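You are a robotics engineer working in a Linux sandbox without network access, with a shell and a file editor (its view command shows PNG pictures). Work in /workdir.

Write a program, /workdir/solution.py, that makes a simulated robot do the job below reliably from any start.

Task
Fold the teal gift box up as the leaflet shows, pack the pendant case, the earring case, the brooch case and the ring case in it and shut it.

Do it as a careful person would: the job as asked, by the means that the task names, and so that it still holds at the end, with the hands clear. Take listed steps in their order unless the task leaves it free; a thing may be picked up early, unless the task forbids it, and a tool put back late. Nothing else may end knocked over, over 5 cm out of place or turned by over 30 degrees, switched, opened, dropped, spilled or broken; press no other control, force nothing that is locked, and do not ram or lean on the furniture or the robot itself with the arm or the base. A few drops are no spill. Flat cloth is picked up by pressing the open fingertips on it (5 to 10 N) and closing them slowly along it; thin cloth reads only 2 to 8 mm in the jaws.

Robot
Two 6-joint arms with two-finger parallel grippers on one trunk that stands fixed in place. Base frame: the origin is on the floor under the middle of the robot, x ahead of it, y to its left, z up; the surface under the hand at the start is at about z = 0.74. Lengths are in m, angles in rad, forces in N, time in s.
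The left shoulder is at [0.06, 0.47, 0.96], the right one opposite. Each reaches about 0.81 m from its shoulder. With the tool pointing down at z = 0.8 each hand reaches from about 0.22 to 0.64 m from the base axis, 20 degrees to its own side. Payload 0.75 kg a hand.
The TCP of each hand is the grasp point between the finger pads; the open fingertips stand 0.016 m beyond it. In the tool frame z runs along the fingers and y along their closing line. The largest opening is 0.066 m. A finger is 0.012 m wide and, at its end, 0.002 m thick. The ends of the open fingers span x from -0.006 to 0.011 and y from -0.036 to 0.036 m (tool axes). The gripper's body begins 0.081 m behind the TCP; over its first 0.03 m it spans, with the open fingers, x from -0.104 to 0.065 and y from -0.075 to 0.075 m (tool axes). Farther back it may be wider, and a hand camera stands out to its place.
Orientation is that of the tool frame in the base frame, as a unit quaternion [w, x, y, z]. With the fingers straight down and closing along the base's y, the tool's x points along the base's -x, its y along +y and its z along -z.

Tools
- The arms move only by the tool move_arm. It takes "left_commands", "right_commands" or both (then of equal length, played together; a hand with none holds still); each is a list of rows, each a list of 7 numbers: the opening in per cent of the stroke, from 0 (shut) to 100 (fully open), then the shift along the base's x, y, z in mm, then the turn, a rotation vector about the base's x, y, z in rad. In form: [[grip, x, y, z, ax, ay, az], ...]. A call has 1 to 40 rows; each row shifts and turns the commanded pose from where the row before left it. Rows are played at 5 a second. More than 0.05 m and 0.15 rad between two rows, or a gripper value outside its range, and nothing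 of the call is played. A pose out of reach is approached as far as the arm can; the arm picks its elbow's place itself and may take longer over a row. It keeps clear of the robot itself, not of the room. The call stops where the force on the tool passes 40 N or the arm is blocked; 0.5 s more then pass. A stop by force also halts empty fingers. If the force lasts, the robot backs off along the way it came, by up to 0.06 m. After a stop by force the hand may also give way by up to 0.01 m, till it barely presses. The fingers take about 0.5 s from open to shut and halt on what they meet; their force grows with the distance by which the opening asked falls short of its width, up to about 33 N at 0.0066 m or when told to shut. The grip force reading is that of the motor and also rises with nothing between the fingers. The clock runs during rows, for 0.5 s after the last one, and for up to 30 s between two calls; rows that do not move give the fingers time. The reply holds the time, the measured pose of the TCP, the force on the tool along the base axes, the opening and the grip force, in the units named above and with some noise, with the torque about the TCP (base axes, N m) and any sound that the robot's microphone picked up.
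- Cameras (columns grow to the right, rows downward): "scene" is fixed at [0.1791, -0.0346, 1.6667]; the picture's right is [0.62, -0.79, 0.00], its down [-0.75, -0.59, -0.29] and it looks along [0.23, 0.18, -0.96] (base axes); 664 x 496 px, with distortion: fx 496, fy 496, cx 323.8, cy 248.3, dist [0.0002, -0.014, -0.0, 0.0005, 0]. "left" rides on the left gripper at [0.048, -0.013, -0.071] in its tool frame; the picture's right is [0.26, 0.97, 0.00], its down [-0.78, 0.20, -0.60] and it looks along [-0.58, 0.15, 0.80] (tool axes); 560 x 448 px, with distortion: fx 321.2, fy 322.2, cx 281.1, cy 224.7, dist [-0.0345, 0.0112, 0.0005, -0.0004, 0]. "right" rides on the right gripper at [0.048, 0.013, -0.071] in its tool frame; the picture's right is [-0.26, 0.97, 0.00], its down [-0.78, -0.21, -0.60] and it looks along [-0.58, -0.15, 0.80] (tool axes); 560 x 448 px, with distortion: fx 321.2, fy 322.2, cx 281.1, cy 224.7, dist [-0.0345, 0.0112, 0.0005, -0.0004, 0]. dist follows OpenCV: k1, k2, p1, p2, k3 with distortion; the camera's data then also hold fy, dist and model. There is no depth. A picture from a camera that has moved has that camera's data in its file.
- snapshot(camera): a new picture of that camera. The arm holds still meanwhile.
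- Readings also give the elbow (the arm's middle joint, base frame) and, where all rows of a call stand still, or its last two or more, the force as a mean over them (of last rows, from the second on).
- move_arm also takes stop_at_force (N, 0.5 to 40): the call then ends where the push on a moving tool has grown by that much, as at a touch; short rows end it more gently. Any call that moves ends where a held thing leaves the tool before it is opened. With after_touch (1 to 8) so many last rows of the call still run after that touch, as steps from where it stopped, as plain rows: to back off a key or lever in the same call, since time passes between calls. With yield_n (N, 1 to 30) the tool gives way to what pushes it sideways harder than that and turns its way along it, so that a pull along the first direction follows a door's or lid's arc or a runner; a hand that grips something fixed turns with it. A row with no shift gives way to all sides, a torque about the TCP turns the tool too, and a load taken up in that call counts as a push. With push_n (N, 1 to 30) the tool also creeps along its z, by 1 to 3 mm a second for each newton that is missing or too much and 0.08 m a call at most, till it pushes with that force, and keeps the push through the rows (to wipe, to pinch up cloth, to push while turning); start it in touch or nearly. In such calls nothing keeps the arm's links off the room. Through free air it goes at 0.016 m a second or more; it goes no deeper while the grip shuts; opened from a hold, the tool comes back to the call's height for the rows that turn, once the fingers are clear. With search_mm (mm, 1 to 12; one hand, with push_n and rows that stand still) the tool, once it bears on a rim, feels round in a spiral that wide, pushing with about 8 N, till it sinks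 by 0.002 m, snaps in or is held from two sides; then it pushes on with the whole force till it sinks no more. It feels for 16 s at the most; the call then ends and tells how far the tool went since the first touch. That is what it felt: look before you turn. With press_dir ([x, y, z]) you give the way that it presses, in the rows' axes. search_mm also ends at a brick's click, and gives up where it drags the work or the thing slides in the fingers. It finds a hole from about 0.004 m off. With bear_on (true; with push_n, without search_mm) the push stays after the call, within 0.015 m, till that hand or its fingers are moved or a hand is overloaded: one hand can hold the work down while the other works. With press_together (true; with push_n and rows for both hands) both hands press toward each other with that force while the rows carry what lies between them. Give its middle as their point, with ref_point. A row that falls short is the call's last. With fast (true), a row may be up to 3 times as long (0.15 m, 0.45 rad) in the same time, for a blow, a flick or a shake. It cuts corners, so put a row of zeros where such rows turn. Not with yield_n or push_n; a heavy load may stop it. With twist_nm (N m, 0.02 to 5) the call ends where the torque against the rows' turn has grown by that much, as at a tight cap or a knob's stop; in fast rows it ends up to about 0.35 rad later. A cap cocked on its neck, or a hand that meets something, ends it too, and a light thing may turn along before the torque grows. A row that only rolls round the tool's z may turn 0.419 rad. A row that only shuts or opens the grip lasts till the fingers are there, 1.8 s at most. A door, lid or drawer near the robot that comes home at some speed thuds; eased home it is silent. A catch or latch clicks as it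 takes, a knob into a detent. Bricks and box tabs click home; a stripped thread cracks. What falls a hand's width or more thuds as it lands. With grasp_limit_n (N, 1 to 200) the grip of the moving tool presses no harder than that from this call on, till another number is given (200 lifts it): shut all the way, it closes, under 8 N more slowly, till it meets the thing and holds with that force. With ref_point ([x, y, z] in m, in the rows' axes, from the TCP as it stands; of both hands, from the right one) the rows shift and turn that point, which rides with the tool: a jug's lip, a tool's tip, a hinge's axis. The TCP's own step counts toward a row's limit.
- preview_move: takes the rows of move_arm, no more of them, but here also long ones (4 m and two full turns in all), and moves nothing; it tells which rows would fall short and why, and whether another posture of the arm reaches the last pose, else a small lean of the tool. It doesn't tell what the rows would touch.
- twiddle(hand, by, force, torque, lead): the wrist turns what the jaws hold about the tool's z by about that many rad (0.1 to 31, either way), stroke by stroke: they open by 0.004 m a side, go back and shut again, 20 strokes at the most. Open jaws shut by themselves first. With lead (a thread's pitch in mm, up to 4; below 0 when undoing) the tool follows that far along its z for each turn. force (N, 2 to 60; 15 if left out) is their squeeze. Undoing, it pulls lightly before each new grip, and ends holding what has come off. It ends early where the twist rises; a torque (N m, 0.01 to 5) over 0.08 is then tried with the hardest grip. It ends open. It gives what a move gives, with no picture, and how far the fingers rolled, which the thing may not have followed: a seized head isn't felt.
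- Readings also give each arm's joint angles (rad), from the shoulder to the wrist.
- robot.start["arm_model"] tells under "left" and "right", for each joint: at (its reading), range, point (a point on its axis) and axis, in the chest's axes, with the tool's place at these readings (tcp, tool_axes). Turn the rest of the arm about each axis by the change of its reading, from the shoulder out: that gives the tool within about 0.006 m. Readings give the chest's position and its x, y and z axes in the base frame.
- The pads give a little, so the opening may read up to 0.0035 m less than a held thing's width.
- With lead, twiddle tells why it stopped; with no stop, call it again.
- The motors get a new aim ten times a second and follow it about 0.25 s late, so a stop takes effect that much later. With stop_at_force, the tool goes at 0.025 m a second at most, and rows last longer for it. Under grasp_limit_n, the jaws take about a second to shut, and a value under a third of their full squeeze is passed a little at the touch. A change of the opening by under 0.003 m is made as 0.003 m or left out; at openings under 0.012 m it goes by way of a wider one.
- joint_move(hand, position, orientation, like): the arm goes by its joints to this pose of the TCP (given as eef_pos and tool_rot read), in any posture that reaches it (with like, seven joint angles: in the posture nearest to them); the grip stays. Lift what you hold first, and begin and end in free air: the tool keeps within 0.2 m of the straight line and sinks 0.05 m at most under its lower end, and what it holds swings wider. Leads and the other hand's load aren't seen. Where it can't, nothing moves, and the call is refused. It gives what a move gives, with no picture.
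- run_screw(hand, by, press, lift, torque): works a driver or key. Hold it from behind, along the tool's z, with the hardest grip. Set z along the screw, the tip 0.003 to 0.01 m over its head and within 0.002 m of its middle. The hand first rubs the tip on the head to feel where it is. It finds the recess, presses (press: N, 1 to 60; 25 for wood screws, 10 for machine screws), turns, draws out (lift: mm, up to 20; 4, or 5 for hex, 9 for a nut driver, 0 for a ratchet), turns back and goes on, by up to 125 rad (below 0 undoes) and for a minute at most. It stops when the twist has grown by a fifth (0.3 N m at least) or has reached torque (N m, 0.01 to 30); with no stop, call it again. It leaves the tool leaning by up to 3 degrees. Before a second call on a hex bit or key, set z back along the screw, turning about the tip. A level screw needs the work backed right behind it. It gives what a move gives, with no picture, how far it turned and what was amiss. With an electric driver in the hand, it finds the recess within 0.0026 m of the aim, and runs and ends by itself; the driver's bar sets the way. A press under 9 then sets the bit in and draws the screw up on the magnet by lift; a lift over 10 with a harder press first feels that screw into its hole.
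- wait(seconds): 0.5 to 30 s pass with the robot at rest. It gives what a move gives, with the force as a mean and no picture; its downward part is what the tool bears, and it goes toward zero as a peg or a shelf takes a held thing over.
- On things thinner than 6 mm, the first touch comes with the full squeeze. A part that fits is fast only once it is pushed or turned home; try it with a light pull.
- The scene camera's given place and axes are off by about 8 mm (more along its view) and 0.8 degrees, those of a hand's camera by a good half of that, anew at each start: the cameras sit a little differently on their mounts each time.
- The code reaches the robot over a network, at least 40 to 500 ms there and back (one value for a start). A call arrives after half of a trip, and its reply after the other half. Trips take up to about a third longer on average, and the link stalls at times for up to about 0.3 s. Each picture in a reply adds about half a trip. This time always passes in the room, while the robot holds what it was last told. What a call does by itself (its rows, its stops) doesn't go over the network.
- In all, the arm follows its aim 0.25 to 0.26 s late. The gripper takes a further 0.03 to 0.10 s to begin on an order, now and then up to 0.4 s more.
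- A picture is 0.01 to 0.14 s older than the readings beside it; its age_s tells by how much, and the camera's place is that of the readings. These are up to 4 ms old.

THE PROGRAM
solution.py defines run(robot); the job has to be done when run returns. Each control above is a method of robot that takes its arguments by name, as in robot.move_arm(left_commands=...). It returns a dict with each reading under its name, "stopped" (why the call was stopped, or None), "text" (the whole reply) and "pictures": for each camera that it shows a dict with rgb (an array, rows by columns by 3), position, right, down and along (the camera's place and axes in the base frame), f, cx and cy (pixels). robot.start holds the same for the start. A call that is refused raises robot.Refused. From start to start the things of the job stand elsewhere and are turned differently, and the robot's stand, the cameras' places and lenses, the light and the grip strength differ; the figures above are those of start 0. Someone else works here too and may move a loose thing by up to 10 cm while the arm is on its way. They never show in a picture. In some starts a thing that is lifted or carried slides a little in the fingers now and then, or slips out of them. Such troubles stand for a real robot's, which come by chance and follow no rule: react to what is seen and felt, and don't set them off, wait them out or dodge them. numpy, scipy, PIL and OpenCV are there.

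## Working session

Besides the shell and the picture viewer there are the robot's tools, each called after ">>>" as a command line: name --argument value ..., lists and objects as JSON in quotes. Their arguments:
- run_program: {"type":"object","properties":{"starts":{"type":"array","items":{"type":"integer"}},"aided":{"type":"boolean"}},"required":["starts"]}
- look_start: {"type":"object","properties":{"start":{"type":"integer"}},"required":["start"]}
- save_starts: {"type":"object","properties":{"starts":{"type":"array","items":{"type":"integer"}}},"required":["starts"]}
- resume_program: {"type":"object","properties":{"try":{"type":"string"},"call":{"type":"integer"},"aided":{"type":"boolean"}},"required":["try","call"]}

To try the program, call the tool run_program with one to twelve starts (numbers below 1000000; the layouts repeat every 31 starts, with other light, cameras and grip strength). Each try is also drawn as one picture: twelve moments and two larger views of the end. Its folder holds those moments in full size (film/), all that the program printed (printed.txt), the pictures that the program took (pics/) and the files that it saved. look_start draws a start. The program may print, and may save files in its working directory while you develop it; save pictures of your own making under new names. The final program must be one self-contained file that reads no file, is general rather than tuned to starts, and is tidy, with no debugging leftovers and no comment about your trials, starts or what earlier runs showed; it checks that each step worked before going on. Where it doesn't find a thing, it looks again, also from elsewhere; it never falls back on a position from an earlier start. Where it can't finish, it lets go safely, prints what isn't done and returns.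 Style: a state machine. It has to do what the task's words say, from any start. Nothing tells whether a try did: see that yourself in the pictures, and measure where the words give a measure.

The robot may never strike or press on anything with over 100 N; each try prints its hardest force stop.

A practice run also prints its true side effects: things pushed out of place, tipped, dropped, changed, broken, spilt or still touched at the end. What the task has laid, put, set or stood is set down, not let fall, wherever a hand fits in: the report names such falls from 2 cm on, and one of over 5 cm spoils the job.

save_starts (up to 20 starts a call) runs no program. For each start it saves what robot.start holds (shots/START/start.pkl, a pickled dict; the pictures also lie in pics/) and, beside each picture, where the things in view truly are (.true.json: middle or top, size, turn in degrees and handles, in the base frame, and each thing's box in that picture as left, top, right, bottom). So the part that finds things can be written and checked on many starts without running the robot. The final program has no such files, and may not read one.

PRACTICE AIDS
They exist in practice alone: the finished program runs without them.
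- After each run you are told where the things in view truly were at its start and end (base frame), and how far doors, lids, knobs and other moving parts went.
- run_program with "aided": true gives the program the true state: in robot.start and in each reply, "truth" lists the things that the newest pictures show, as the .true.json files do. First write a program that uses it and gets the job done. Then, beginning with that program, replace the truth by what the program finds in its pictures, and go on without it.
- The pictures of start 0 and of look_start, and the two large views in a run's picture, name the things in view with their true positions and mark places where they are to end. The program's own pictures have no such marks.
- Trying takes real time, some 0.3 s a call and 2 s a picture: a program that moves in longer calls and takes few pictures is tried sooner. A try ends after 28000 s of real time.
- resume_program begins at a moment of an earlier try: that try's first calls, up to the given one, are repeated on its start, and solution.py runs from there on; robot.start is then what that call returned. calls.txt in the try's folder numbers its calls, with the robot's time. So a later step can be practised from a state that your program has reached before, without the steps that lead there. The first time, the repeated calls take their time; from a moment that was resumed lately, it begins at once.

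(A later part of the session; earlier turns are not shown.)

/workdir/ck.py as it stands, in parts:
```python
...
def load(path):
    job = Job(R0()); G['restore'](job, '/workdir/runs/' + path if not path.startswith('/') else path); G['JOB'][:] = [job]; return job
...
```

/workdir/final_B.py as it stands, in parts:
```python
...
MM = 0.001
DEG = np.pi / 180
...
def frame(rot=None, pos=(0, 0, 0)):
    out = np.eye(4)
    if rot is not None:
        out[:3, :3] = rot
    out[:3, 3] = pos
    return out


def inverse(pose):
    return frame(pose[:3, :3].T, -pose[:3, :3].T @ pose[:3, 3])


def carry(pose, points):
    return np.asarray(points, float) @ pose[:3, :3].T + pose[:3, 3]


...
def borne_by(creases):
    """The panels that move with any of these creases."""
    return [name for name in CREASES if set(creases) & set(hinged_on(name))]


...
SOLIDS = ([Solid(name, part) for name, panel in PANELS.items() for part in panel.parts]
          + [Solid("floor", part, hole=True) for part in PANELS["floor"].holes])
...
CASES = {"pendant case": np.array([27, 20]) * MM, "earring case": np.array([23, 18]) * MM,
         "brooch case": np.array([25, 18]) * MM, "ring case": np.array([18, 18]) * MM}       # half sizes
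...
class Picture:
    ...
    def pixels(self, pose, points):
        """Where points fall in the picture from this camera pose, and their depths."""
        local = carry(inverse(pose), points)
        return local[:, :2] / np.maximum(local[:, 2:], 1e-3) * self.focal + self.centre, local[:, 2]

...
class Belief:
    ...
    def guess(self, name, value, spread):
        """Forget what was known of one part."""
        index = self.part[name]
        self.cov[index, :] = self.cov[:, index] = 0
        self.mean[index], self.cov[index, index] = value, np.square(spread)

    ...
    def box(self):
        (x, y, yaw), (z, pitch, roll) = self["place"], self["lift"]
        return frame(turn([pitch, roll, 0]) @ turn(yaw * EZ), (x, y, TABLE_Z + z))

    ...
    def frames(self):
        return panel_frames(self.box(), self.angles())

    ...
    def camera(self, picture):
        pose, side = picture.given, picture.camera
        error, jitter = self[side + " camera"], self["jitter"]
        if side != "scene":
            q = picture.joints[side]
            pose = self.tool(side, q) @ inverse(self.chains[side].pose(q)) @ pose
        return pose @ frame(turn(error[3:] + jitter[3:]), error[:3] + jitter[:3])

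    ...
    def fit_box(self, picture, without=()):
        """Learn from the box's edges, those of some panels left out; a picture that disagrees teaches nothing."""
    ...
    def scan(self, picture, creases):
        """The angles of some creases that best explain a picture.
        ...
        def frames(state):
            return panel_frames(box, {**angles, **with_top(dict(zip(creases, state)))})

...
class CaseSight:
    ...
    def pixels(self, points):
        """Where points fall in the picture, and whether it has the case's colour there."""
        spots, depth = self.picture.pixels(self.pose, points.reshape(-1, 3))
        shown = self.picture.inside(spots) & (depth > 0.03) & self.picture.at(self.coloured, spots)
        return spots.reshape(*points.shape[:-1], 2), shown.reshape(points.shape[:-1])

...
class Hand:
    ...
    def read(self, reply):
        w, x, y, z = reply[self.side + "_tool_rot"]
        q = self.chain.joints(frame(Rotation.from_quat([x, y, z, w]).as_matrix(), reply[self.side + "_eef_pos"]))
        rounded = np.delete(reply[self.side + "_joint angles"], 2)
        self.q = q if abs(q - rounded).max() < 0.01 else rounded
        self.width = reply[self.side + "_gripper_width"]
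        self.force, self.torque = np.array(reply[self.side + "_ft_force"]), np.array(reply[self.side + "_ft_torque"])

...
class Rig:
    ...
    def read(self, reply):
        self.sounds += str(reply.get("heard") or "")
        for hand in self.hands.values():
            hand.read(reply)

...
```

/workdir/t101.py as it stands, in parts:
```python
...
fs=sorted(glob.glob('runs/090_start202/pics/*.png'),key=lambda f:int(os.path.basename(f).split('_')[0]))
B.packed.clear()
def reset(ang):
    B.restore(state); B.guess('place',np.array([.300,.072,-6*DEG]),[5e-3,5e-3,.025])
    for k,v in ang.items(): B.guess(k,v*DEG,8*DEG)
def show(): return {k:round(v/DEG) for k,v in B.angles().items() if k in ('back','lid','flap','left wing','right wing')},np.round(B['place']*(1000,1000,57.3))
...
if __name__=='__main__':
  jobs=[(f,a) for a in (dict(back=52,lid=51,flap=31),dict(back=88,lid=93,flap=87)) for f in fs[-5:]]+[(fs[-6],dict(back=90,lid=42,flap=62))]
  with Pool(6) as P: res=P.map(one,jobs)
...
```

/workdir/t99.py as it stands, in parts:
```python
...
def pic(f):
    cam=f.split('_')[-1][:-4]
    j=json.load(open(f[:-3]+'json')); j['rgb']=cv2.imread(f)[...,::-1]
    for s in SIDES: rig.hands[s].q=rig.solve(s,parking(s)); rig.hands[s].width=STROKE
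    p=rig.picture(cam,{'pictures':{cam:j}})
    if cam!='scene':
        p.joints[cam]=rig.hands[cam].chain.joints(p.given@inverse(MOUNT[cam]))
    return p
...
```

View /workdir/m.png

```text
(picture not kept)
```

```bash
cd /workdir; sed -n '/^def lid_keys/,/^def grasp_key/p' src/e_strokes.py; sed -n '/^def ear_keys/,/^def wall_keys/p' src/e_strokes.py;  sed -n '/^def crimp_keys/,/^def /p' src/e_strokes.py; sed -n '/^def choices/,/^def lift_keys/p' src/e_strokes.py | head -60; grep -n '"flap"\|"lid"' src/a_geom.py
```

```text
def lid_keys(u, lean, pitch, flip, angles, end=66 * DEG):
    """The inner finger gets behind the lid and carries it over, till the outer one stands behind the back wall.

    One last key presses the lid home.
    """
    base, keys = fold_frame("back", angles), []
    width = (60 * MM * np.sin(end) + 0.5 * MM) / np.cos(lean)
    stages = np.r_[np.linspace((angles["back"], angles["lid"], 0.035), (SQUARE, 5 * DEG, 0.04), 6),
                   np.linspace((SQUARE, 15 * DEG, 0.052), (SQUARE, 35 * DEG, 0.065), 3),
                   np.linspace((SQUARE, 50 * DEG, 0.065), (SQUARE, end, 0.065), 3)]
    for back, lid, overlap in stages:
        lid = max(lid, min(angles["lid"], 50 * DEG))
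        state = {**angles, "back": back, "lid": lid}
        pose = behind(*last_hinge(COVER[:2], state), LENGTH["lid"], overlap, u, width, INNER, lean, pitch, flip)
        push = radial(back + lid + SQUARE) * 0.25 / (LENGTH["lid"] - overlap)
        keys.append(Key(base @ pose, width, base[:3, :3] @ push, state))
    return coming_to(keys, 0.022 * EY) + [lowered(keys[-1], 95 * DEG, NO_PUSH)]


def lowered(key, lid, force):
    """The key that has carried the lid over, tipped about its outer fingertip till the lid is at this angle."""
    tips = carry(key.pose, [TIP + s * key.opening / 2 * EY for s in (1, -1)])
    pivot = tips[tips[:, 1].argmax()]
    return Key(swing(pivot, (lid - key.angles["lid"]) * EX) @ key.pose, key.opening, force, {**key.angles, "lid": lid})


def tuck_keys(stages, u, lean, pitch, flip, angles):
    """The shut fingers, from the front, carry the flap through these angles of back wall, lid and flap."""
    base, keys = fold_frame("back", angles), []
    for stage in stages:
        state = {**angles, **dict(zip(COVER, stage))}
        hinge, angle = last_hinge(COVER, state)
        pose = behind(hinge, angle, LENGTH["flap"], 0.013, u, 0.0, OUTER, -lean, pitch, flip)
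        force = np.interp(state["flap"], (angles["flap"], 105 * DEG), (1, 7))
        keys.append(Key(base @ pose, 0.0, base[:3, :3] @ radial(angle + SQUARE) * force, state))
    return keys


def rim_key(u, lean, pitch, flip, angles):
    """The shut fingers lie across the top of the front wall, leaning away from the box."""
    pose = fold_frame("back", angles) @ fork(np.zeros(3), 0.0, OUTER, -lean, pitch, flip)
    return Key(laid_over(pose, RIM * MM + u * EX), 0.0, angles=angles)


def front_keys(u, lean, pitch, flip, angles):
    """All that the hand at the front does while the lid is shut: it holds the rim, then folds the flap."""
    stages = np.array([(90, 67, 50), (90, 71, 108)]) * DEG
    return [rim_key(u, lean, pitch, flip, angles)] + tuck_keys(stages, u, lean, pitch, flip, angles)


def grasp_key(name, axis, pitch, flip):
def ear_keys(ear, end, pitch, flip, angles):
    """The fingers take an ear by its faces from above, turn it about its hinge, and last draw its side upright."""
    side = PANELS[ear].parent

    def key(angle, lean=min(angles[side], 84 * DEG), over=0.0):
        state = {**angles, ear: angle, side: lean}
        base = fold_frame(ear, state)
        up = np.sign(base[2, 2]) * EZ
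        height = carry(inverse(base), PANELS[side].pivot) * EZ + (23 * MM + over) * up
        along = -np.cos(pitch) * up - np.sin(pitch) * radial(angle)
        return Key(base @ tool_pose(0.032 * radial(angle) + height, along, flip * radial(angle + SQUARE)), 0.026,
                   angles=state)

    return ([key(angles[ear], over=0.035)] + [key(angle) for angle in there_and_back(angles[ear], end, 87 * DEG, 13)]
            + [key(87 * DEG, SQUARE)])


def crimp_keys(u, pitch, flip, angles):
    """The fingers take the inner wall by its faces and bend it, its foot pressed on the table to spare the wall top."""
    base = fold_frame("front", angles)

    def key(stage, over=0.0):
        state = {**angles, **dict(zip(ROLL, stage))}
        hinge, angle = last_hinge(ROLL, state)
        point = hinge + (0.011 + over) * radial(angle) + u * EZ
        return Key(base @ fork(point, 0.0, OUTER, SQUARE - angle, pitch, flip), 0.026, -stage[3] * EZ, state)

    stages = np.array([[angles[name] / DEG for name in ROLL] + [0], (12, 18, 26, 6), (0, 12, 42, 22), (0, 12, 92, 22),
                       (0, 12, 75, 6), (36, 12, 42, 0)]) * (DEG, DEG, DEG, 1)
    return [key(stages[0], 0.045)] + [key(stage) for a, b in zip(stages, stages[1:])
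                                      for stage in np.linspace(a, b, 4)[:-1]] + [key(stages[-1])]


def roll_keys(u, lean, pitch, flip, angles):
    """The inner finger stands the front up, folds the inner wall down and draws it and the top in over the ears.

    The outer finger stays well off till it is below the wall top, and backs the front from then on.
    """
    base, keys, inner = fold_frame("front", angles), [], angles["inner"] / DEG
    # The three creases; the fingertip's distance from the last, its force and its share of the lean; the spare opening.
    stages = np.array([[angles[name] / DEG for name in ROLL] + [20, 1, 0.45, 0], (76, 19, max(70, inner + 8), 21, 5, 1, 17),
                       (80, 22, max(78, inner + 12), 23, 8, 1, 10), (88, 22, max(80, inner + 14), 26, 8, 1, 0),
                       (88, 22, 115, 30, 9, 0.75, 0), (88, 55, 122, 32, 9, 0, 0)]) * (DEG, DEG, DEG, MM, 1, lean, MM)
    rows = [row for a, b, count in zip(stages, stages[1:], (4, 2, 2, 5, 4)) for row in np.linspace(a, b, count + 1)[:-1]]
    for i, (*bends, reach, force, tilt, spare) in enumerate(rows + [stages[-1]]):
        state = {**angles, **dict(zip(ROLL, bends))}
        hinge, angle = last_hinge(ROLL, state)
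        wall = edge_at(0.025, stages[-1, 0], 0)[0]
        width = (wall - (hinge + edge_at(reach, angle, 0))[0]) / np.cos(tilt) + spare if i >= 4 else 0.048
        push = force * radial(min(angle, np.pi) + SQUARE)
        pose = behind(hinge, angle, LENGTH["inner"], LENGTH["inner"] - reach, u, width, INNER, tilt, pitch, flip)
        keys.append(Key(base @ pose, width, base[:3, :3] @ push, state))
    return coming_to(keys, 14 * MM * base[:3, 0])


def wall_keys(wall, u, pitch, flip, angles):
def crimp_keys(u, pitch, flip, angles):
    """The fingers take the inner wall by its faces and bend it, its foot pressed on the table to spare the wall top."""
    base = fold_frame("front", angles)

    def key(stage, over=0.0):
        state = {**angles, **dict(zip(ROLL, stage))}
        hinge, angle = last_hinge(ROLL, state)
        point = hinge + (0.011 + over) * radial(angle) + u * EZ
        return Key(base @ fork(point, 0.0, OUTER, SQUARE - angle, pitch, flip), 0.026, -stage[3] * EZ, state)

    stages = np.array([[angles[name] / DEG for name in ROLL] + [0], (12, 18, 26, 6), (0, 12, 42, 22), (0, 12, 92, 22),
                       (0, 12, 75, 6), (36, 12, 42, 0)]) * (DEG, DEG, DEG, 1)
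    return [key(stages[0], 0.045)] + [key(stage) for a, b in zip(stages, stages[1:])
                                      for stage in np.linspace(a, b, 4)[:-1]] + [key(stages[-1])]


def roll_keys(u, lean, pitch, flip, angles):
def choices(make, angles, touched, **options):
    """Of the strokes for all combinations of these options, each given as {value: cost}, those that have room."""
    strokes = (Stroke(partial(make, *(value for value, _ in combination)), angles, sum(cost for _, cost in combination))
               for combination in product(*(option.items() for option in options.values())))
    return [stroke for stroke in strokes if stroke.is_clear(touched)]


def degrees(*values, best=0, cost=0.003):
    return {value * DEG: abs(value - best) * cost for value in values}


def millimetres(*values, best=0, cost=0.001):
    return {value * MM: abs(value - best) * cost for value in values}


FLIPS = {1: 0.0, -1: 0.0}


def back_keys(wing, along, lean, share, flip, angles, end=91 * DEG):
    """The fingers take a standing wing by its faces, and raise the lid and the back wall by it."""
    spot = PANELS[wing].pivot * (1, 0, 1) + along * EY + 14 * MM * np.cross(EZ, PANELS[wing].axis)

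    def key(angle, over=0.0):
        state = {**angles, "back": angle}
        face = panel_frames(np.eye(4), state)[wing]
        rot = turn((lean + share * (angle - angles["back"])) * EX) @ turn(8 * DEG * PANELS[wing].axis)
        return Key(tool_pose(carry(face, spot) + over * rot @ EZ, rot @ -EZ, flip * rot @ EX), 0.026, angles=state)

    return [key(angles["back"], 0.04)] + [key(angle) for angle in there_and_back(angles["back"], end, 34 * DEG, 10)]


def lid_keys(u, lean, pitch, flip, angles, end=66 * DEG):
    """The inner finger gets behind the lid and carries it over, till the outer one stands behind the back wall.

    One last key presses the lid home.
    """
    base, keys = fold_frame("back", angles), []
    width = (60 * MM * np.sin(end) + 0.5 * MM) / np.cos(lean)
    stages = np.r_[np.linspace((angles["back"], angles["lid"], 0.035), (SQUARE, 5 * DEG, 0.04), 6),
                   np.linspace((SQUARE, 15 * DEG, 0.052), (SQUARE, 35 * DEG, 0.065), 3),
                   np.linspace((SQUARE, 50 * DEG, 0.065), (SQUARE, end, 0.065), 3)]
    for back, lid, overlap in stages:
        lid = max(lid, min(angles["lid"], 50 * DEG))
        state = {**angles, "back": back, "lid": lid}
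        pose = behind(*last_hinge(COVER[:2], state), LENGTH["lid"], overlap, u, width, INNER, lean, pitch, flip)
        push = radial(back + lid + SQUARE) * 0.25 / (LENGTH["lid"] - overlap)
        keys.append(Key(base @ pose, width, base[:3, :3] @ push, state))
    return coming_to(keys, 0.022 * EY) + [lowered(keys[-1], 95 * DEG, NO_PUSH)]


def lowered(key, lid, force):
    """The key that has carried the lid over, tipped about its outer fingertip till the lid is at this angle."""
    tips = carry(key.pose, [TIP + s * key.opening / 2 * EY for s in (1, -1)])
    pivot = tips[tips[:, 1].argmax()]
    return Key(swing(pivot, (lid - key.angles["lid"]) * EX) @ key.pose, key.opening, force, {**key.angles, "lid": lid})


def tuck_keys(stages, u, lean, pitch, flip, angles):
    """The shut fingers, from the front, carry the flap through these angles of back wall, lid and flap."""
    base, keys = fold_frame("back", angles), []
234:        "lid": Panel("back", (0, 106.8), (1, 0),
236:        "flap": Panel("lid", (0, 230.1), (1, 0), [(-77.3, 230.1, 1), (77.3, 230.1), (65.9, 261.6), (-65.9, 261.6)]),
247:        panels[name + " wing"] = Panel("lid", (s * 81.8, 179), (0, -s), copy(wing))
255:SPRUNG = {"back": 54 * DEG, "lid": 56 * DEG}        # where a lid comes to rest that was pressed down but did not stay
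260:    return angles["back"] > 80 * DEG and angles["back"] + angles["lid"] > 168 * DEG
```

```bash
cd /workdir; python - <<'E'
s=open('t101.py').read()
s=s.replace("B.packed.clear()\n","B.packed.clear()\nfor n,xy in zip(CASES,((-34,25),(30,25),(32,-22),(-25,-22))): B.packed[n]=frame(pos=(xy[0]*MM,xy[1]*MM,0))\n").replace("back=90,lid=42,flap=62","back=90,lid=64,flap=62")
open('t101.py','w').write(s)
E
python t101.py
```

```text
806_left.png 52 ['lid', 'back', 'flap'] {'back': 52, 'lid': 52, 'flap': 31, 'right wing': 102, 'left wing': 96} [301.  68.  -6.]
809_right.png 52 [] {'back': 53, 'lid': 52, 'flap': 31, 'right wing': 100, 'left wing': 96} [303.  68.  -6.]
811_left.png 52 [] {'back': 54, 'lid': 52, 'flap': 31, 'right wing': 102, 'left wing': 96} [302.  72.  -6.]
814_right.png 52 ['lid', 'back'] {'back': 49, 'lid': 55, 'flap': 19, 'right wing': 95, 'left wing': 95} [302.  68.  -6.]
816_scene.png 52 ['flap'] {'back': 34, 'lid': 39, 'flap': 72, 'right wing': 102, 'left wing': 94} [302.  72.  -5.]
806_left.png 88 ['back', 'flap'] {'back': 56, 'lid': 119, 'flap': -4, 'right wing': 102, 'left wing': 96} [301.  69.  -6.]
809_right.png 88 None {'back': 88, 'lid': 93, 'flap': 87, 'right wing': 102, 'left wing': 96} [300.  72.  -6.]
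811_left.png 88 [] {'back': 92, 'lid': 93, 'flap': 87, 'right wing': 102, 'left wing': 96} [309.  71.  -6.]
814_right.png 88 [] {'back': 34, 'lid': 75, 'flap': 103, 'right wing': 102, 'left wing': 97} [302.  68.  -6.]
816_scene.png 88 None {'back': 88, 'lid': 93, 'flap': 87, 'right wing': 102, 'left wing': 96} [300.  72.  -6.]
785_right.png 90 None {'back': 90, 'lid': 64, 'flap': 62, 'right wing': 102, 'left wing': 96} [300.  72.  -6.]
```

View /workdir/m.png

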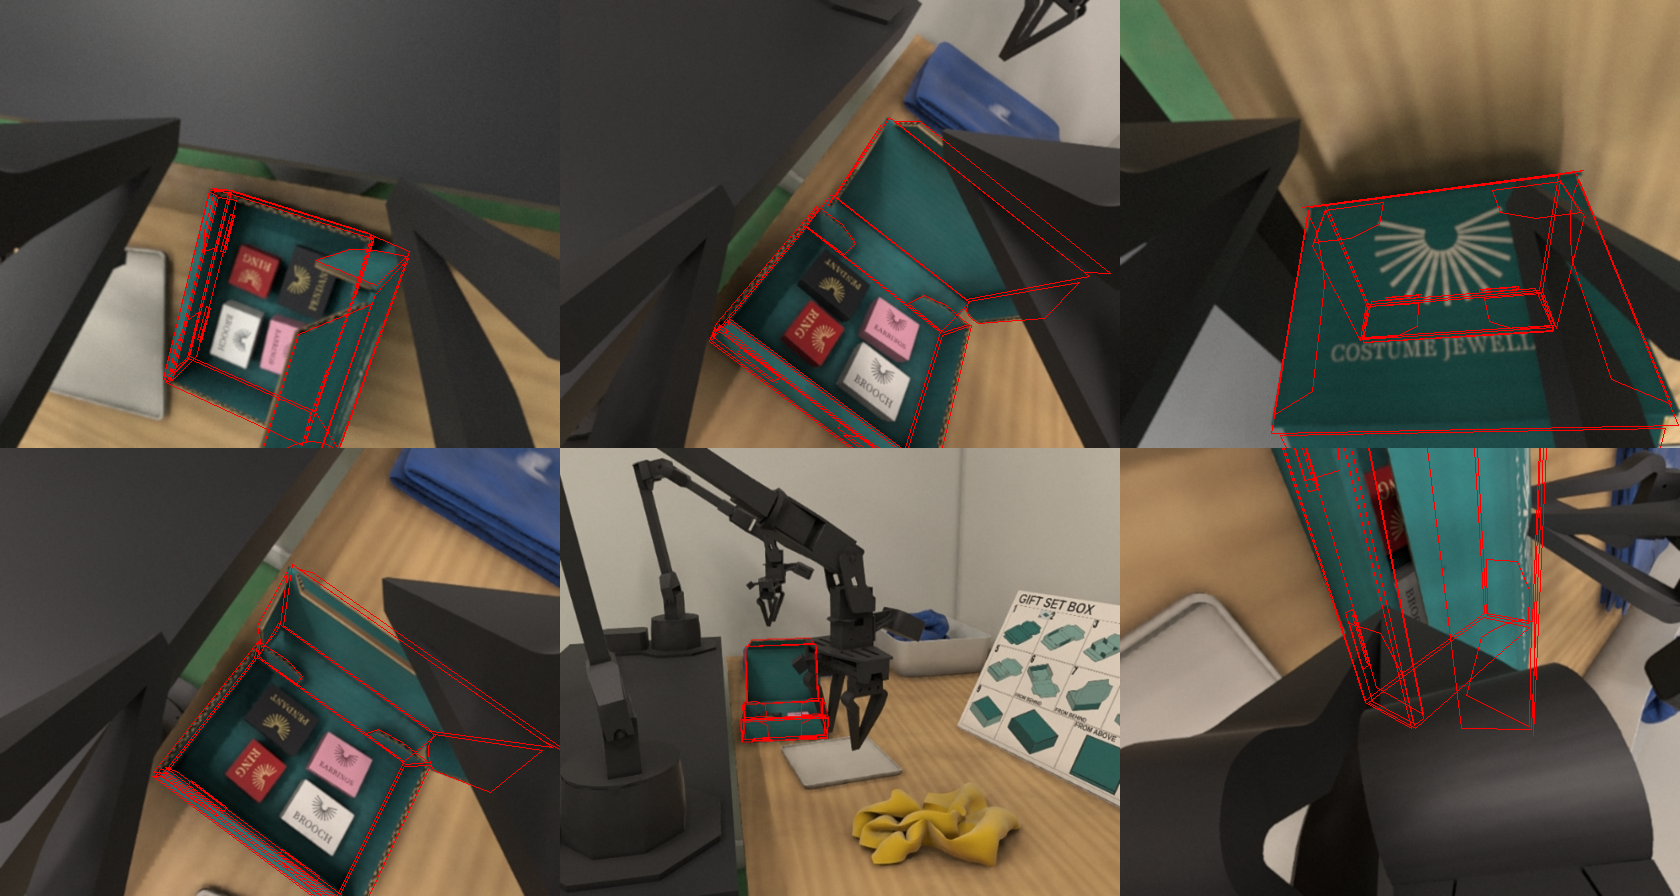

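```bash
cd /workdir; cat > t102.py <<'E'
from t101 import *
f=fs[-6]; p=pic(f); p.openings['right']=0.0
# the other hand is unknown: leave it parked
ims=[]
for n in (-8,-7): 
    reset(dict(back=30,lid=0,flap=62)); q=pic(fs[n]); print(os.path.basename(fs[n]),G['_take_in'](B,q,['back','lid','flap'],searches=[(0.025,15*DEG)]),*show())
reset(dict(back=90,lid=66,flap=62)); B.guess('place',np.array([.301,.069,-6*DEG]),[4e-3,4e-3,.02])
print(B.fit_box(p,borne_by(['lid'])),show()); print({k:np.round((v[0]/DEG,*v[1:]),2) for k,v in B.scan(p,['lid','flap']).items()})
r=B.scan(p,['lid','flap'])
for ang in (dict(lid=66*DEG,flap=62*DEG),{k:v[0] for k,v in r.items()}):
    for k,v in ang.items(): B.guess(k,v,3*DEG)
    im=cv2.resize(cv2.imread(f),None,fx=1.5,fy=1.5); fr=B.frames(); pose=B.camera(p)
    for s in SOLIDS:
        if s.panel not in ('flap','lid','top','left wing'): continue
        px,d=p.pixels(pose,carry(fr[s.panel],s.vertices[:len(s.corners)]))
        if (d>0.02).all(): cv2.polylines(im,[np.clip(px*1.5,-3000,3000).astype(np.int32)],True,{'flap':(0,0,255),'lid':(0,255,255)}.get(s.panel,(255,0,255)),1)
    ims.append(im)
print(np.round((inverse(B.box())@B.camera(p))[:3,3]*1000))
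cv2.imwrite('m.png',np.hstack(ims))
E
python t102.py
```

```text
771_right.png ['back'] {'back': 28, 'lid': 1, 'flap': 62, 'right wing': 102, 'left wing': 95} [306.  73.  -1.]
773_right.png [] {'back': 28, 'lid': 1, 'flap': 63, 'right wing': 100, 'left wing': 96} [305.  73.  -1.]
False ({'back': 90, 'lid': 66, 'flap': 62, 'right wing': 102, 'left wing': 96}, array([301.,  69.,  -6.]))
{'lid': array([90.,  0.,  0.]), 'flap': array([6., 0., 0.])}
[ -33. -145.  145.]
```

View /workdir/m.png

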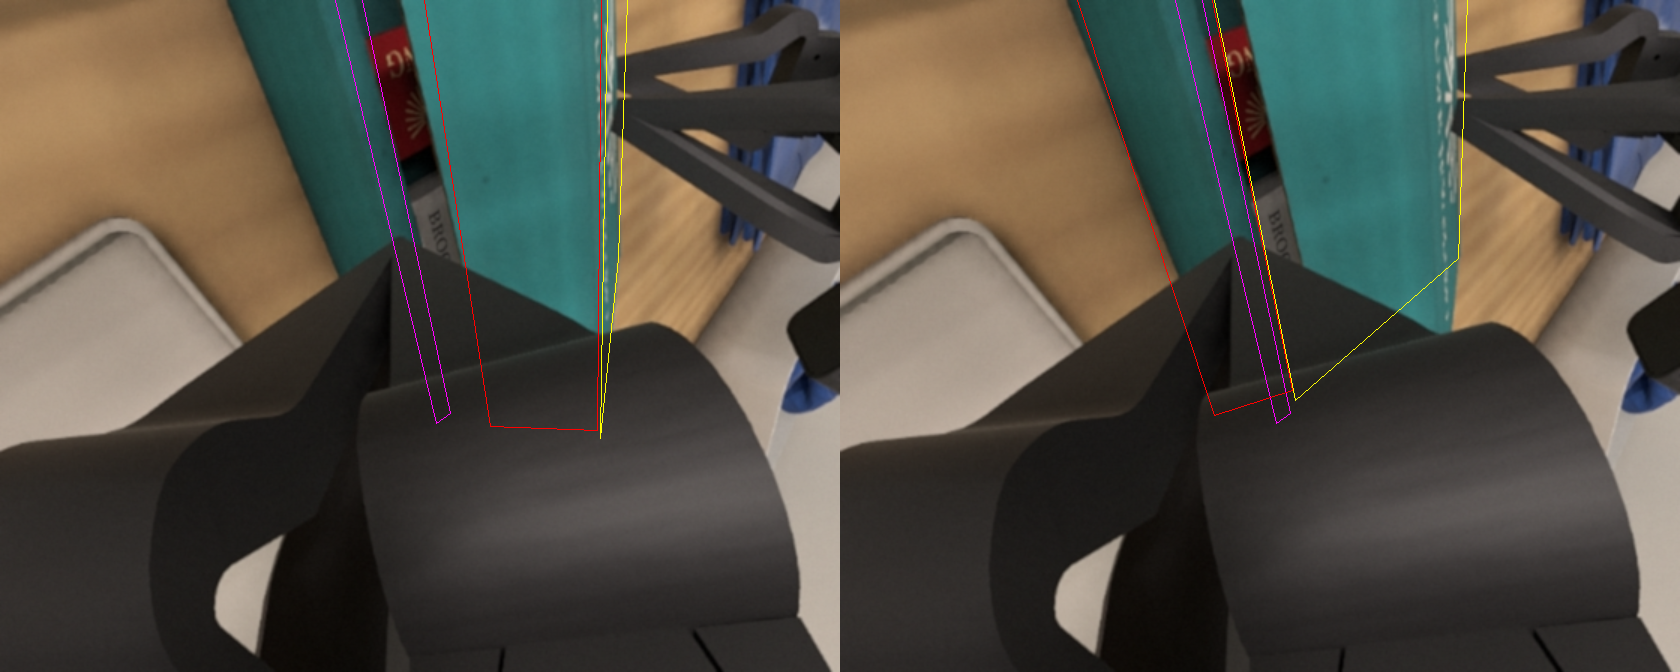

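```bash
cd /workdir; cp -r src src_old8; python - <<'E'
import glob,json,numpy as np
X=[]
for f in glob.glob('shots/*/pics/*scene*.true.json'):
    t=json.load(open(f)); t=t['things'] if isinstance(t,dict) else t
    X+=[x['centre'][:2] for x in t if 'case' in x['name']]
X=np.array(X); print(X.min(0),X.max(0))
E
sed -n '1,/^def choices/p' src/e_strokes.py; grep -h -A3 "shut the lid" runs/08[89]_start*/log.txt | cut -c1-170 | head -40; sed -n '40,99p' src/b_vision.py
```

```text
[ 0.26  -0.306] [0.611 0.029]


# ---------------------------------------------------------------- strokes
# A fold frame is a crease's own: x out along the unfolded panel, y toward its inner face, z along the hinge.
# A hand in it leans outward by `lean` and along the hinge by `pitch`; `flip` turns it half round.

LENGTH = {"side": 40.1 * MM, "wing": 32.2 * MM, "flap": 31.5 * MM, "inner": 39.4 * MM, "front": 41.6 * MM,
          "lid": 124.8 * MM}
SWEEP_FORCE = {"side": 6.5, "wing": 7.0, "flap": 7.5, "front": 5.0}      # what a crease takes at the finger, in N
ROLL = ("front", "top", "inner")
COVER = ("back", "lid", "flap")
SQUARE = np.pi / 2
FORK = 0.03                                # the opening at which one finger works alone
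OUTER, INNER = 1, -1


def kind_of(crease):
    return crease.split()[-1]


def length_of(crease):
    return LENGTH[kind_of(crease)]


def fold_frame(crease, angles):
    panel = PANELS[crease]
    own = frame(np.c_[np.cross(EZ, panel.axis), EZ, panel.axis], panel.pivot)
    return panel_frames(np.eye(4), angles)[panel.parent] @ own


def edge_at(length, angle, u):
    """Where the back of a panel ends, in its fold frame."""
    return length * radial(angle) + CARD / 2 * radial(angle - SQUARE) + u * EZ


def fork(point, opening, finger, lean, pitch, flip):
    """A pose that closes across the hinge, with the outer or the inner fingertip at a point."""
    across = np.array([np.cos(lean), -np.sin(lean), 0])
    along = -np.cos(pitch) * np.array([np.sin(lean), np.cos(lean), 0]) - np.sin(pitch) * EZ
    pose = tool_pose(point, along, flip * across, TIP + flip * finger * opening / 2 * EY)
    return shifted(pose, 5 * MM * abs(pose[1, 0]) * EY)


def behind(hinge, angle, length, overlap, u, opening, finger, lean, pitch, flip):
    """A pose in which one finger touches the back of a panel, reaching this far over its edge."""
    way = max(angle, SQUARE)
    point = hinge + edge_at(length, angle, u) - overlap * radial(way)
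    pose = fork((point[0], max(point[1], 3 * MM), point[2]), opening, finger, lean, pitch, flip)
    spots, out = carry(pose, finger_points(flip * finger, opening)) - hinge, radial(way - SQUARE)
    past_edge = (length - spots @ radial(angle)) / max(out @ radial(angle), 1e-6)
    past_back = (spots @ radial(angle + SQUARE) + CARD / 2) / max(-out @ radial(angle + SQUARE), 1e-6)
    return shifted(pose, np.minimum(past_edge, past_back).max() * out)


def coming_to(keys, aside, height=0.025):
    """The keys, after two more that come down beside the first and then close in on it."""
    first = keys[0]._replace(pose=shifted(keys[0].pose, aside), push=NO_PUSH)
    return [first._replace(pose=shifted(first.pose, -height * first.pose[:3, 2])), first] + keys


def lift_keys(crease, u, pitch, flip, angles, tilt=0.0, end=50 * DEG):
    """One finger stands on the blank, the other takes a flat panel by its edge; tilting the hand raises the edge."""
    length, base, spare = length_of(crease), fold_frame(crease, angles), 6.5 * MM
    stand = np.array([-min(0.02, STROKE - length - spare), CARD / 2, u])

    def key(angle, spare=0.0, height=0.0):
        reach = edge_at(length, angle, u) - stand
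        width = min(np.linalg.norm(reach) + spare, STROKE)
        pose = fork(stand + height * EY, width, INNER, -np.arctan2(reach[1], reach[0]) - tilt, pitch, flip)
        return Key(base @ pose, width, angles={**angles, crease: angle})

    return ([key(0, spare, height * MM) for height in (30, 7, 0)] + [key(angle) for angle in np.linspace(0, end, 7)]
            + [key(end, STROKE, height * MM) for height in (4, 30)])


def last_hinge(creases, angles):
    """The hinge of the last of some panels in a row and its angle, in the fold frame of the first."""
    hinge = (inverse(fold_frame(creases[0], angles)) @ fold_frame(creases[-1], angles))[:3, 3] * (1, 1, 0)
    return hinge, sum(angles[name] for name in creases)


def sweep_keys(creases, end, u, lean, pitch, flip, angles):
    """The outer finger gets behind the raised edge of a row of panels and carries the first round to the end angle."""
    length, start, base, keys = length_of(creases[-1]), angles[creases[0]], fold_frame(creases[0], angles), []
    force = SWEEP_FORCE[kind_of(creases[0])]
    for turned in np.linspace(0, end - start, int((end - start) / (11 * DEG)) + 2):
        load = min(1, turned / (15 * DEG))
        state = {**angles, creases[0]: start + turned, **{name: angles[name] + 7 * DEG * load for name in creases[1:]}}
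        hinge, angle = last_hinge(creases, state)
        overlap = length * np.interp(angle, (35 * DEG, 60 * DEG), (0.5, 0.27))
        pose = behind(hinge, angle, length, overlap, u, FORK, OUTER, lean, pitch, flip)
        keys.append(Key(base @ pose, FORK, base[:3, :3] @ radial(max(angle, 50 * DEG) + SQUARE) * force * load, state))
    return coming_to(keys, 8 * MM * base[:3, 0])


def there_and_back(start, peak, rest, count):
    return [*np.linspace(start, peak, count), *np.linspace(peak, rest, count // 2 + 1)[1:]]


def ear_keys(ear, end, pitch, flip, angles):
    """The fingers take an ear by its faces from above, turn it about its hinge, and last draw its side upright."""
    side = PANELS[ear].parent

    def key(angle, lean=min(angles[side], 84 * DEG), over=0.0):
        state = {**angles, ear: angle, side: lean}
        base = fold_frame(ear, state)
        up = np.sign(base[2, 2]) * EZ
        height = carry(inverse(base), PANELS[side].pivot) * EZ + (23 * MM + over) * up
        along = -np.cos(pitch) * up - np.sin(pitch) * radial(angle)
        return Key(base @ tool_pose(0.032 * radial(angle) + height, along, flip * radial(angle + SQUARE)), 0.026,
                   angles=state)

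    return ([key(angles[ear], over=0.035)] + [key(angle) for angle in there_and_back(angles[ear], end, 87 * DEG, 13)]
            + [key(87 * DEG, SQUARE)])


def crimp_keys(u, pitch, flip, angles):
    """The fingers take the inner wall by its faces and bend it, its foot pressed on the table to spare the wall top."""
    base = fold_frame("front", angles)

    def key(stage, over=0.0):
        state = {**angles, **dict(zip(ROLL, stage))}
        hinge, angle = last_hinge(ROLL, state)
        point = hinge + (0.011 + over) * radial(angle) + u * EZ
        return Key(base @ fork(point, 0.0, OUTER, SQUARE - angle, pitch, flip), 0.026, -stage[3] * EZ, state)

    stages = np.array([[angles[name] / DEG for name in ROLL] + [0], (12, 18, 26, 6), (0, 12, 42, 22), (0, 12, 92, 22),
                       (0, 12, 75, 6), (36, 12, 42, 0)]) * (DEG, DEG, DEG, 1)
    return [key(stages[0], 0.045)] + [key(stage) for a, b in zip(stages, stages[1:])
                                      for stage in np.linspace(a, b, 4)[:-1]] + [key(stages[-1])]


def roll_keys(u, lean, pitch, flip, angles):
    """The inner finger stands the front up, folds the inner wall down and draws it and the top in over the ears.

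    The outer finger stays well off till it is below the wall top, and backs the front from then on.
    """
    base, keys, inner = fold_frame("front", angles), [], angles["inner"] / DEG
    # The three creases; the fingertip's distance from the last, its force and its share of the lean; the spare opening.
    stages = np.array([[angles[name] / DEG for name in ROLL] + [20, 1, 0.45, 0], (76, 19, max(70, inner + 8), 21, 5, 1, 17),
                       (80, 22, max(78, inner + 12), 23, 8, 1, 10), (88, 22, max(80, inner + 14), 26, 8, 1, 0),
                       (88, 22, 115, 30, 9, 0.75, 0), (88, 55, 122, 32, 9, 0, 0)]) * (DEG, DEG, DEG, MM, 1, lean, MM)
    rows = [row for a, b, count in zip(stages, stages[1:], (4, 2, 2, 5, 4)) for row in np.linspace(a, b, count + 1)[:-1]]
    for i, (*bends, reach, force, tilt, spare) in enumerate(rows + [stages[-1]]):
        state = {**angles, **dict(zip(ROLL, bends))}
        hinge, angle = last_hinge(ROLL, state)
        wall = edge_at(0.025, stages[-1, 0], 0)[0]
        width = (wall - (hinge + edge_at(reach, angle, 0))[0]) / np.cos(tilt) + spare if i >= 4 else 0.048
        push = force * radial(min(angle, np.pi) + SQUARE)
        pose = behind(hinge, angle, LENGTH["inner"], LENGTH["inner"] - reach, u, width, INNER, tilt, pitch, flip)
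        keys.append(Key(base @ pose, width, base[:3, :3] @ push, state))
    return coming_to(keys, 14 * MM * base[:3, 0])


def wall_keys(wall, u, pitch, flip, angles):
    """The fingers come down astride a standing wall, to take it by its faces and hold it upright."""
    base, edge = fold_frame(wall, angles), length_of(wall) * radial(angles[wall])
    middle = np.array([-3.4 * MM if wall == "front" else edge[0] / 2, edge[1], u])
    return [Key(base @ fork(middle + over * EY, 0.0, OUTER, 0.0, pitch, flip), FORK + abs(edge[0]),
                angles={**angles, wall: angle})
            for over, angle in ((0.02, angles[wall]), (-0.02, max(angles[wall], 82 * DEG)))]


def clamp_keys(wall, u, lean, pitch, flip, angles):
    """The open fingers stand astride the top of a wall, leaning away from the box, to pinch it and bear down on it."""
    overlap = 0.016
    edge = edge_at(length_of(wall), angles[wall], u) + CARD * radial(angles[wall] + SQUARE)
    width = (CARD + (overlap - 3 * MM) * np.sin(lean)) / np.cos(lean)
    pose = fork(edge - overlap * radial(SQUARE - lean), width, INNER, lean, pitch, flip)
    return [Key(fold_frame(wall, angles) @ pose, width + 0.018, angles=angles)]


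def choices(make, angles, touched, **options):
674 PLAN 0s shut the lid left 0.25 [0.0, 0.489, -0.262, 1.0] [([-1, -62, 54], [0.0, 0.803, 0.262, 1.0])]  
676  look r ok 88/92 B 367 66 y-23.0   | T 364 66 741 y-23 t0 bk 31 lid 0? flap 57? Lw 95? Rw 98? 
683   f [1, 30, 59] r [ -8 -53  43] miss [ 1.8 -1.2 -1.6] F [ 0  1 18] w 0.0 | T 365 66 742 y-23 t0 bk 31 lid 0? flap 57? Lw 95? Rw 98?
684   bear 22.0 r [ -7 -53  43] miss [ 1.8 -1.3 -1.7] F [ 0  1 20] w 0.0 | T 364 66 742 y-23 t0 bk 31 lid 0? flap 57? Lw 95? Rw 98?
--
708 PLAN 1s shut the lid left 0.14 [0.0, 0.489, 0.262, 1.0] [([-3, -64, 54], [0.0, 0.803, 0.0, 1.0])] 11 [377.1  63.6   8.5]
710  look s ok 208/232 B 407 79 y118.5   | T 407 76 741 y118 t0 bk 31? lid -0? flap 64? Lw 95 Rw 101 
710 PLAN 1s shut the lid left 0.14 [0.0, 0.489, 0.262, 1.0] [([-3, -64, 54], [0.0, 0.803, 0.0, 1.0])] 11 [377.1  63.7   8.5]
712  look l ok 49/52 B 407 77 y118.5   | T 407 76 741 y118 t0 bk 31 lid -0 flap 64? Lw 95? Rw 101 
713   f [0, 31, 67] l [86 30 22] miss [-0.5 -0.1  0.4] F [-2 -1  2] w 30.1 | T 407 76 741 y118 t0 bk 31 lid -0 flap 64? Lw 95? Rw 101
714   grip 15 l [87 30 20] miss [ 0.5  0.  -1.7] F [1 0 5] w 2.1 | T 406 77 741 y118 t0 bk 31 lid -0 flap 64? Lw 95? Rw 101
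--
719 PLAN 0s shut the lid left 0.34 [0.0, 0.489, 0.262, 1.0] [([-3, -64, 54], [0.0, 0.803, 0.0, 1.0])]  
722  look r ok 84/90 B 378 67 y9.0   | T 377 64 741 y9 t0 bk 31? lid -1? flap 64 Lw 95? Rw 101? 
729   f [0, 31, 67] r [ -7 -53  43] miss [ 0.5 -0.4 -0.8] F [ 0  0 21] w 0.0 | T 378 65 741 y9 t0 bk 31 lid -1? flap 64? Lw 95? Rw 101?
731   f [50, 90, 67] l [ 1 49 70] miss [ 1.  -1.2  2. ] F [-3  5  4] w 63.0 | T 378 65 741 y9 t0 bk 91 lid 48 flap 64 Lw 95? Rw 100
--
748 PLAN 0s shut the lid left 0.23 [0.0, 0.489, 0.262, 1.0] [([-3, -64, 54], [0.0, 0.803, 0.0, 1.0])]  
750  look r ok 104/110 B 373 65 y-13.0   | T 370 68 741 y-13 t0 bk 28 lid -0? flap 64 Lw 95? Rw 99? 
757   f [-1, 28, 66] r [ -6 -53  42] miss [ 1.4 -0.6 -1.7] F [ 1 -1 18] w 0.0 | T 370 68 741 y-13 t0 bk 28 lid -0? flap 64 Lw 95? Rw 99?
758   bear 22.0 r [ -6 -53  41] miss [ 1.5 -0.9 -2.2] F [ 4  2 24] w 0.0 | T 370 68 742 y-13 t0 bk 28 lid -0? flap 64 Lw 95? Rw 99?
--
661 PLAN 0s shut the lid left 0.24 [0.0, 0.489, -0.262, 1.0] [([-1, -62, 54], [0.0, 0.803, 0.262, 1.0])]  
663  look r ok 79/90 B 345 63 y-24.6   | T 343 61 741 y-25 t0 bk 28 lid -0? flap 55 Lw 94 Rw 101? 
669   f [2, 27, 55] r [-10 -52  43] miss [-0.2 -1.  -1.1] F [ 0 -1 20] w 0.0 | T 343 61 741 y-25 t0 bk 28 lid -0 flap 55? Lw 94 Rw 101?
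671   f [50, 90, 55] l [-1 49 69] miss [-1.3 -0.8  1.1] F [-3  2  5] w 63.0 | T 343 61 741 y-25 t0 bk 91 lid 48 flap 55 Lw 94 Rw 101
--
660 PLAN 0s shut the lid left 0.34 [0.0, 0.489, 0.262, 1.0] [([-3, -64, 54], [0.0, 0.803, 0.0, 1.0])]  
662  look r ok 91/95 B 325 59 y4.2   | T 319 60 741 y4 t0 bk 31 lid -0? flap 67 Lw 101? Rw 96? 
669   f [2, 30, 65] r [ -6 -54  42] miss [ 1.1 -1.3 -1.2] F [-2  0 19] w 0.0 | T 320 60 741 y4 t0 bk 31 lid -0? flap 67 Lw 101? Rw 96?
670   bear 22.0 r [ -6 -54  42] miss [ 1.  -1.6 -1.4] F [ 1  0 21] w 0.0 | T 320 60 742 y4 t0 bk 31 lid -0? flap 67 Lw 101? Rw 96?
--
760 PLAN 0s shut the lid left 0.19 [0.0, 0.489, -0.262, 1.0] [([-1, -62, 54], [0.0, 0.803, 0.262, 1.0])]  
762  look r ok 92/102 B 339 50 y-21.4   | T 341 46 741 y-22 t0 bk 31 lid 0? flap 60 Lw 95? Rw 101? 
768   f [0, 32, 60] r [ -9 -52  42] miss [-0.1 -0.3 -1.9] F [ 0 -1 17] w 0.0 | T 341 46 741 y-22 t0 bk 31 lid 0? flap 60 Lw 95? Rw 101?
769   bear 22.0 r [ -9 -52  42] miss [ 0.1 -0.3 -1.9] F [-1 -1 21] w 0.0 | T 341 46 741 y-22 t0 bk 31 lid 0? flap 60 Lw 95? Rw 101?
--
637 PLAN 0s shut the lid left 0.15 [0.0, 0.489, -0.262, 1.0] [([-2, -59, 54], [0.0, 0.803, 0.524, 1.0])]  
639  look r ok 131/153 B 350 74 y-46.5   | T 352 76 741 y-46 t0 bk 30 lid -0 flap 60? Lw 96 Rw 97? 
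646   f [-1, 30, 63] r [ -8 -49  44] miss [ 4.8  1.9 -1.2] F [ 0 -1 20] w 0.0 | T 352 76 741 y-46 t0 bk 30 lid -0 flap 60? Lw 96? Rw 97
        index = np.clip(np.round(pixels), 0, (self.width - 1, self.height - 1)).astype(int)
        return image[index[..., 1], index[..., 0]]

    def slopes(self, pose, points, across):
        """How far each point's pixel moves along `across` per metre that the point moves."""
        local = carry(inverse(pose), points)
        weighed = across * self.focal / local[:, 2:]
        return np.c_[weighed, -(weighed * local[:, :2]).sum(axis=1) / local[:, 2]] @ pose[:3, :3].T

    def falling_edges(self, image, pixels, across, reach, least):
        """Where the image falls most steeply along `across`, near each pixel, and if it does at all."""
        steps = np.arange(-np.ceil(reach.max()) - 1.5, np.ceil(reach.max()) + 1.6, 0.5)
        spots = pixels[:, None] + steps[None, :, None] * across[:, None]
        profile = map_coordinates(image, [spots[..., 1], spots[..., 0]], order=1, mode="nearest")
        fall, steps = profile[:, :-4] - profile[:, 4:], steps[2:-2]
        peak = (fall[:, 1:-1] >= fall[:, :-2]) & (fall[:, 1:-1] > fall[:, 2:])
        off = abs(steps[1:-1]) / reach[:, None]
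        merit = np.where(peak & (off <= 1), np.sqrt(np.maximum(fall[:, 1:-1], 0)) * (1 - 0.6 * off), 0)
        best, row = merit.argmax(axis=1) + 1, np.arange(len(pixels))
        before, top, after = fall[row, best - 1], fall[row, best], fall[row, best + 1]
        offset = steps[best] + 0.25 * np.clip((before - after) / np.minimum(before - 2 * top + after, -1e-3), -1, 1)
        return offset, (merit.max(axis=1) > 0) & (top > least)


# ---------------------------------------------------------------- what is believed of the world

class Belief:
    """A joint estimate of the arms' and cameras' errors and of the box's place and creases."""

    MOUNT = np.array([0.003, 0.003, 0.007] + [0.006] * 3)
    SCENE = np.array([0.01] * 3 + [0.015] * 3)
    COARSE = 6                                 # pixels to one cell of a silhouette
    FARTHEST = {"back": 96, "front": 66, "inner": 81}      # the most that these creases rest at unlatched, in degrees
    JITTER = np.array([0.0002] * 3 + [0.001] * 3)
    # Lines on a fingertip's outline: a point, a direction, a length and the way into the finger.
    TIP_LINES = [((1.0, -0.05, 16.0), (1, 0.006, 0), 6, (0, 0.7, -0.7)),
                 ((-1.48, 0.0, 14.0), (-0.346, 0.092, -1), 14, (0.7, 0.7, 0)),
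                 ((9.26, 2.24, 14.0), (0.21, 0.41, -1), 14, (-0.7, -0.7, 0))]

    def __init__(self):
        self.chains = {side: Chain(side) for side in ("left", "right")}
        blocks = [("left", Chain.ERRORS), ("right", Chain.ERRORS), ("left camera", self.MOUNT),
                  ("right camera", self.MOUNT), ("scene camera", self.SCENE), ("jitter", self.JITTER),
                  ("place", [0.02, 0.02, 0.1]), ("lift", [1e-4, 3e-4, 3e-4]), ("creases", [1e-3] * len(CREASES))]
        ends = np.cumsum([len(spread) for _, spread in blocks])
        self.part = {name: np.arange(end - len(spread), end) for (name, spread), end in zip(blocks, ends)}
        self.part.update({name: self.part["creases"][i:i + 1] for i, name in enumerate(CREASES)})
        self.mean = np.zeros(ends[-1])
        self.cov = np.diag(np.concatenate([spread for _, spread in blocks]) ** 2)
        self.packed = {}                       # the frames of the cases in the box, in the box frame
        self.locked = ()                       # the creases that can no longer move
        self.loaded = None                     # the hand that carries a case

    def __getitem__(self, name):
        return self.mean[self.part[name]]

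    def angle(self, name):
        return float(self[name][0])

    def spread(self, name):
```

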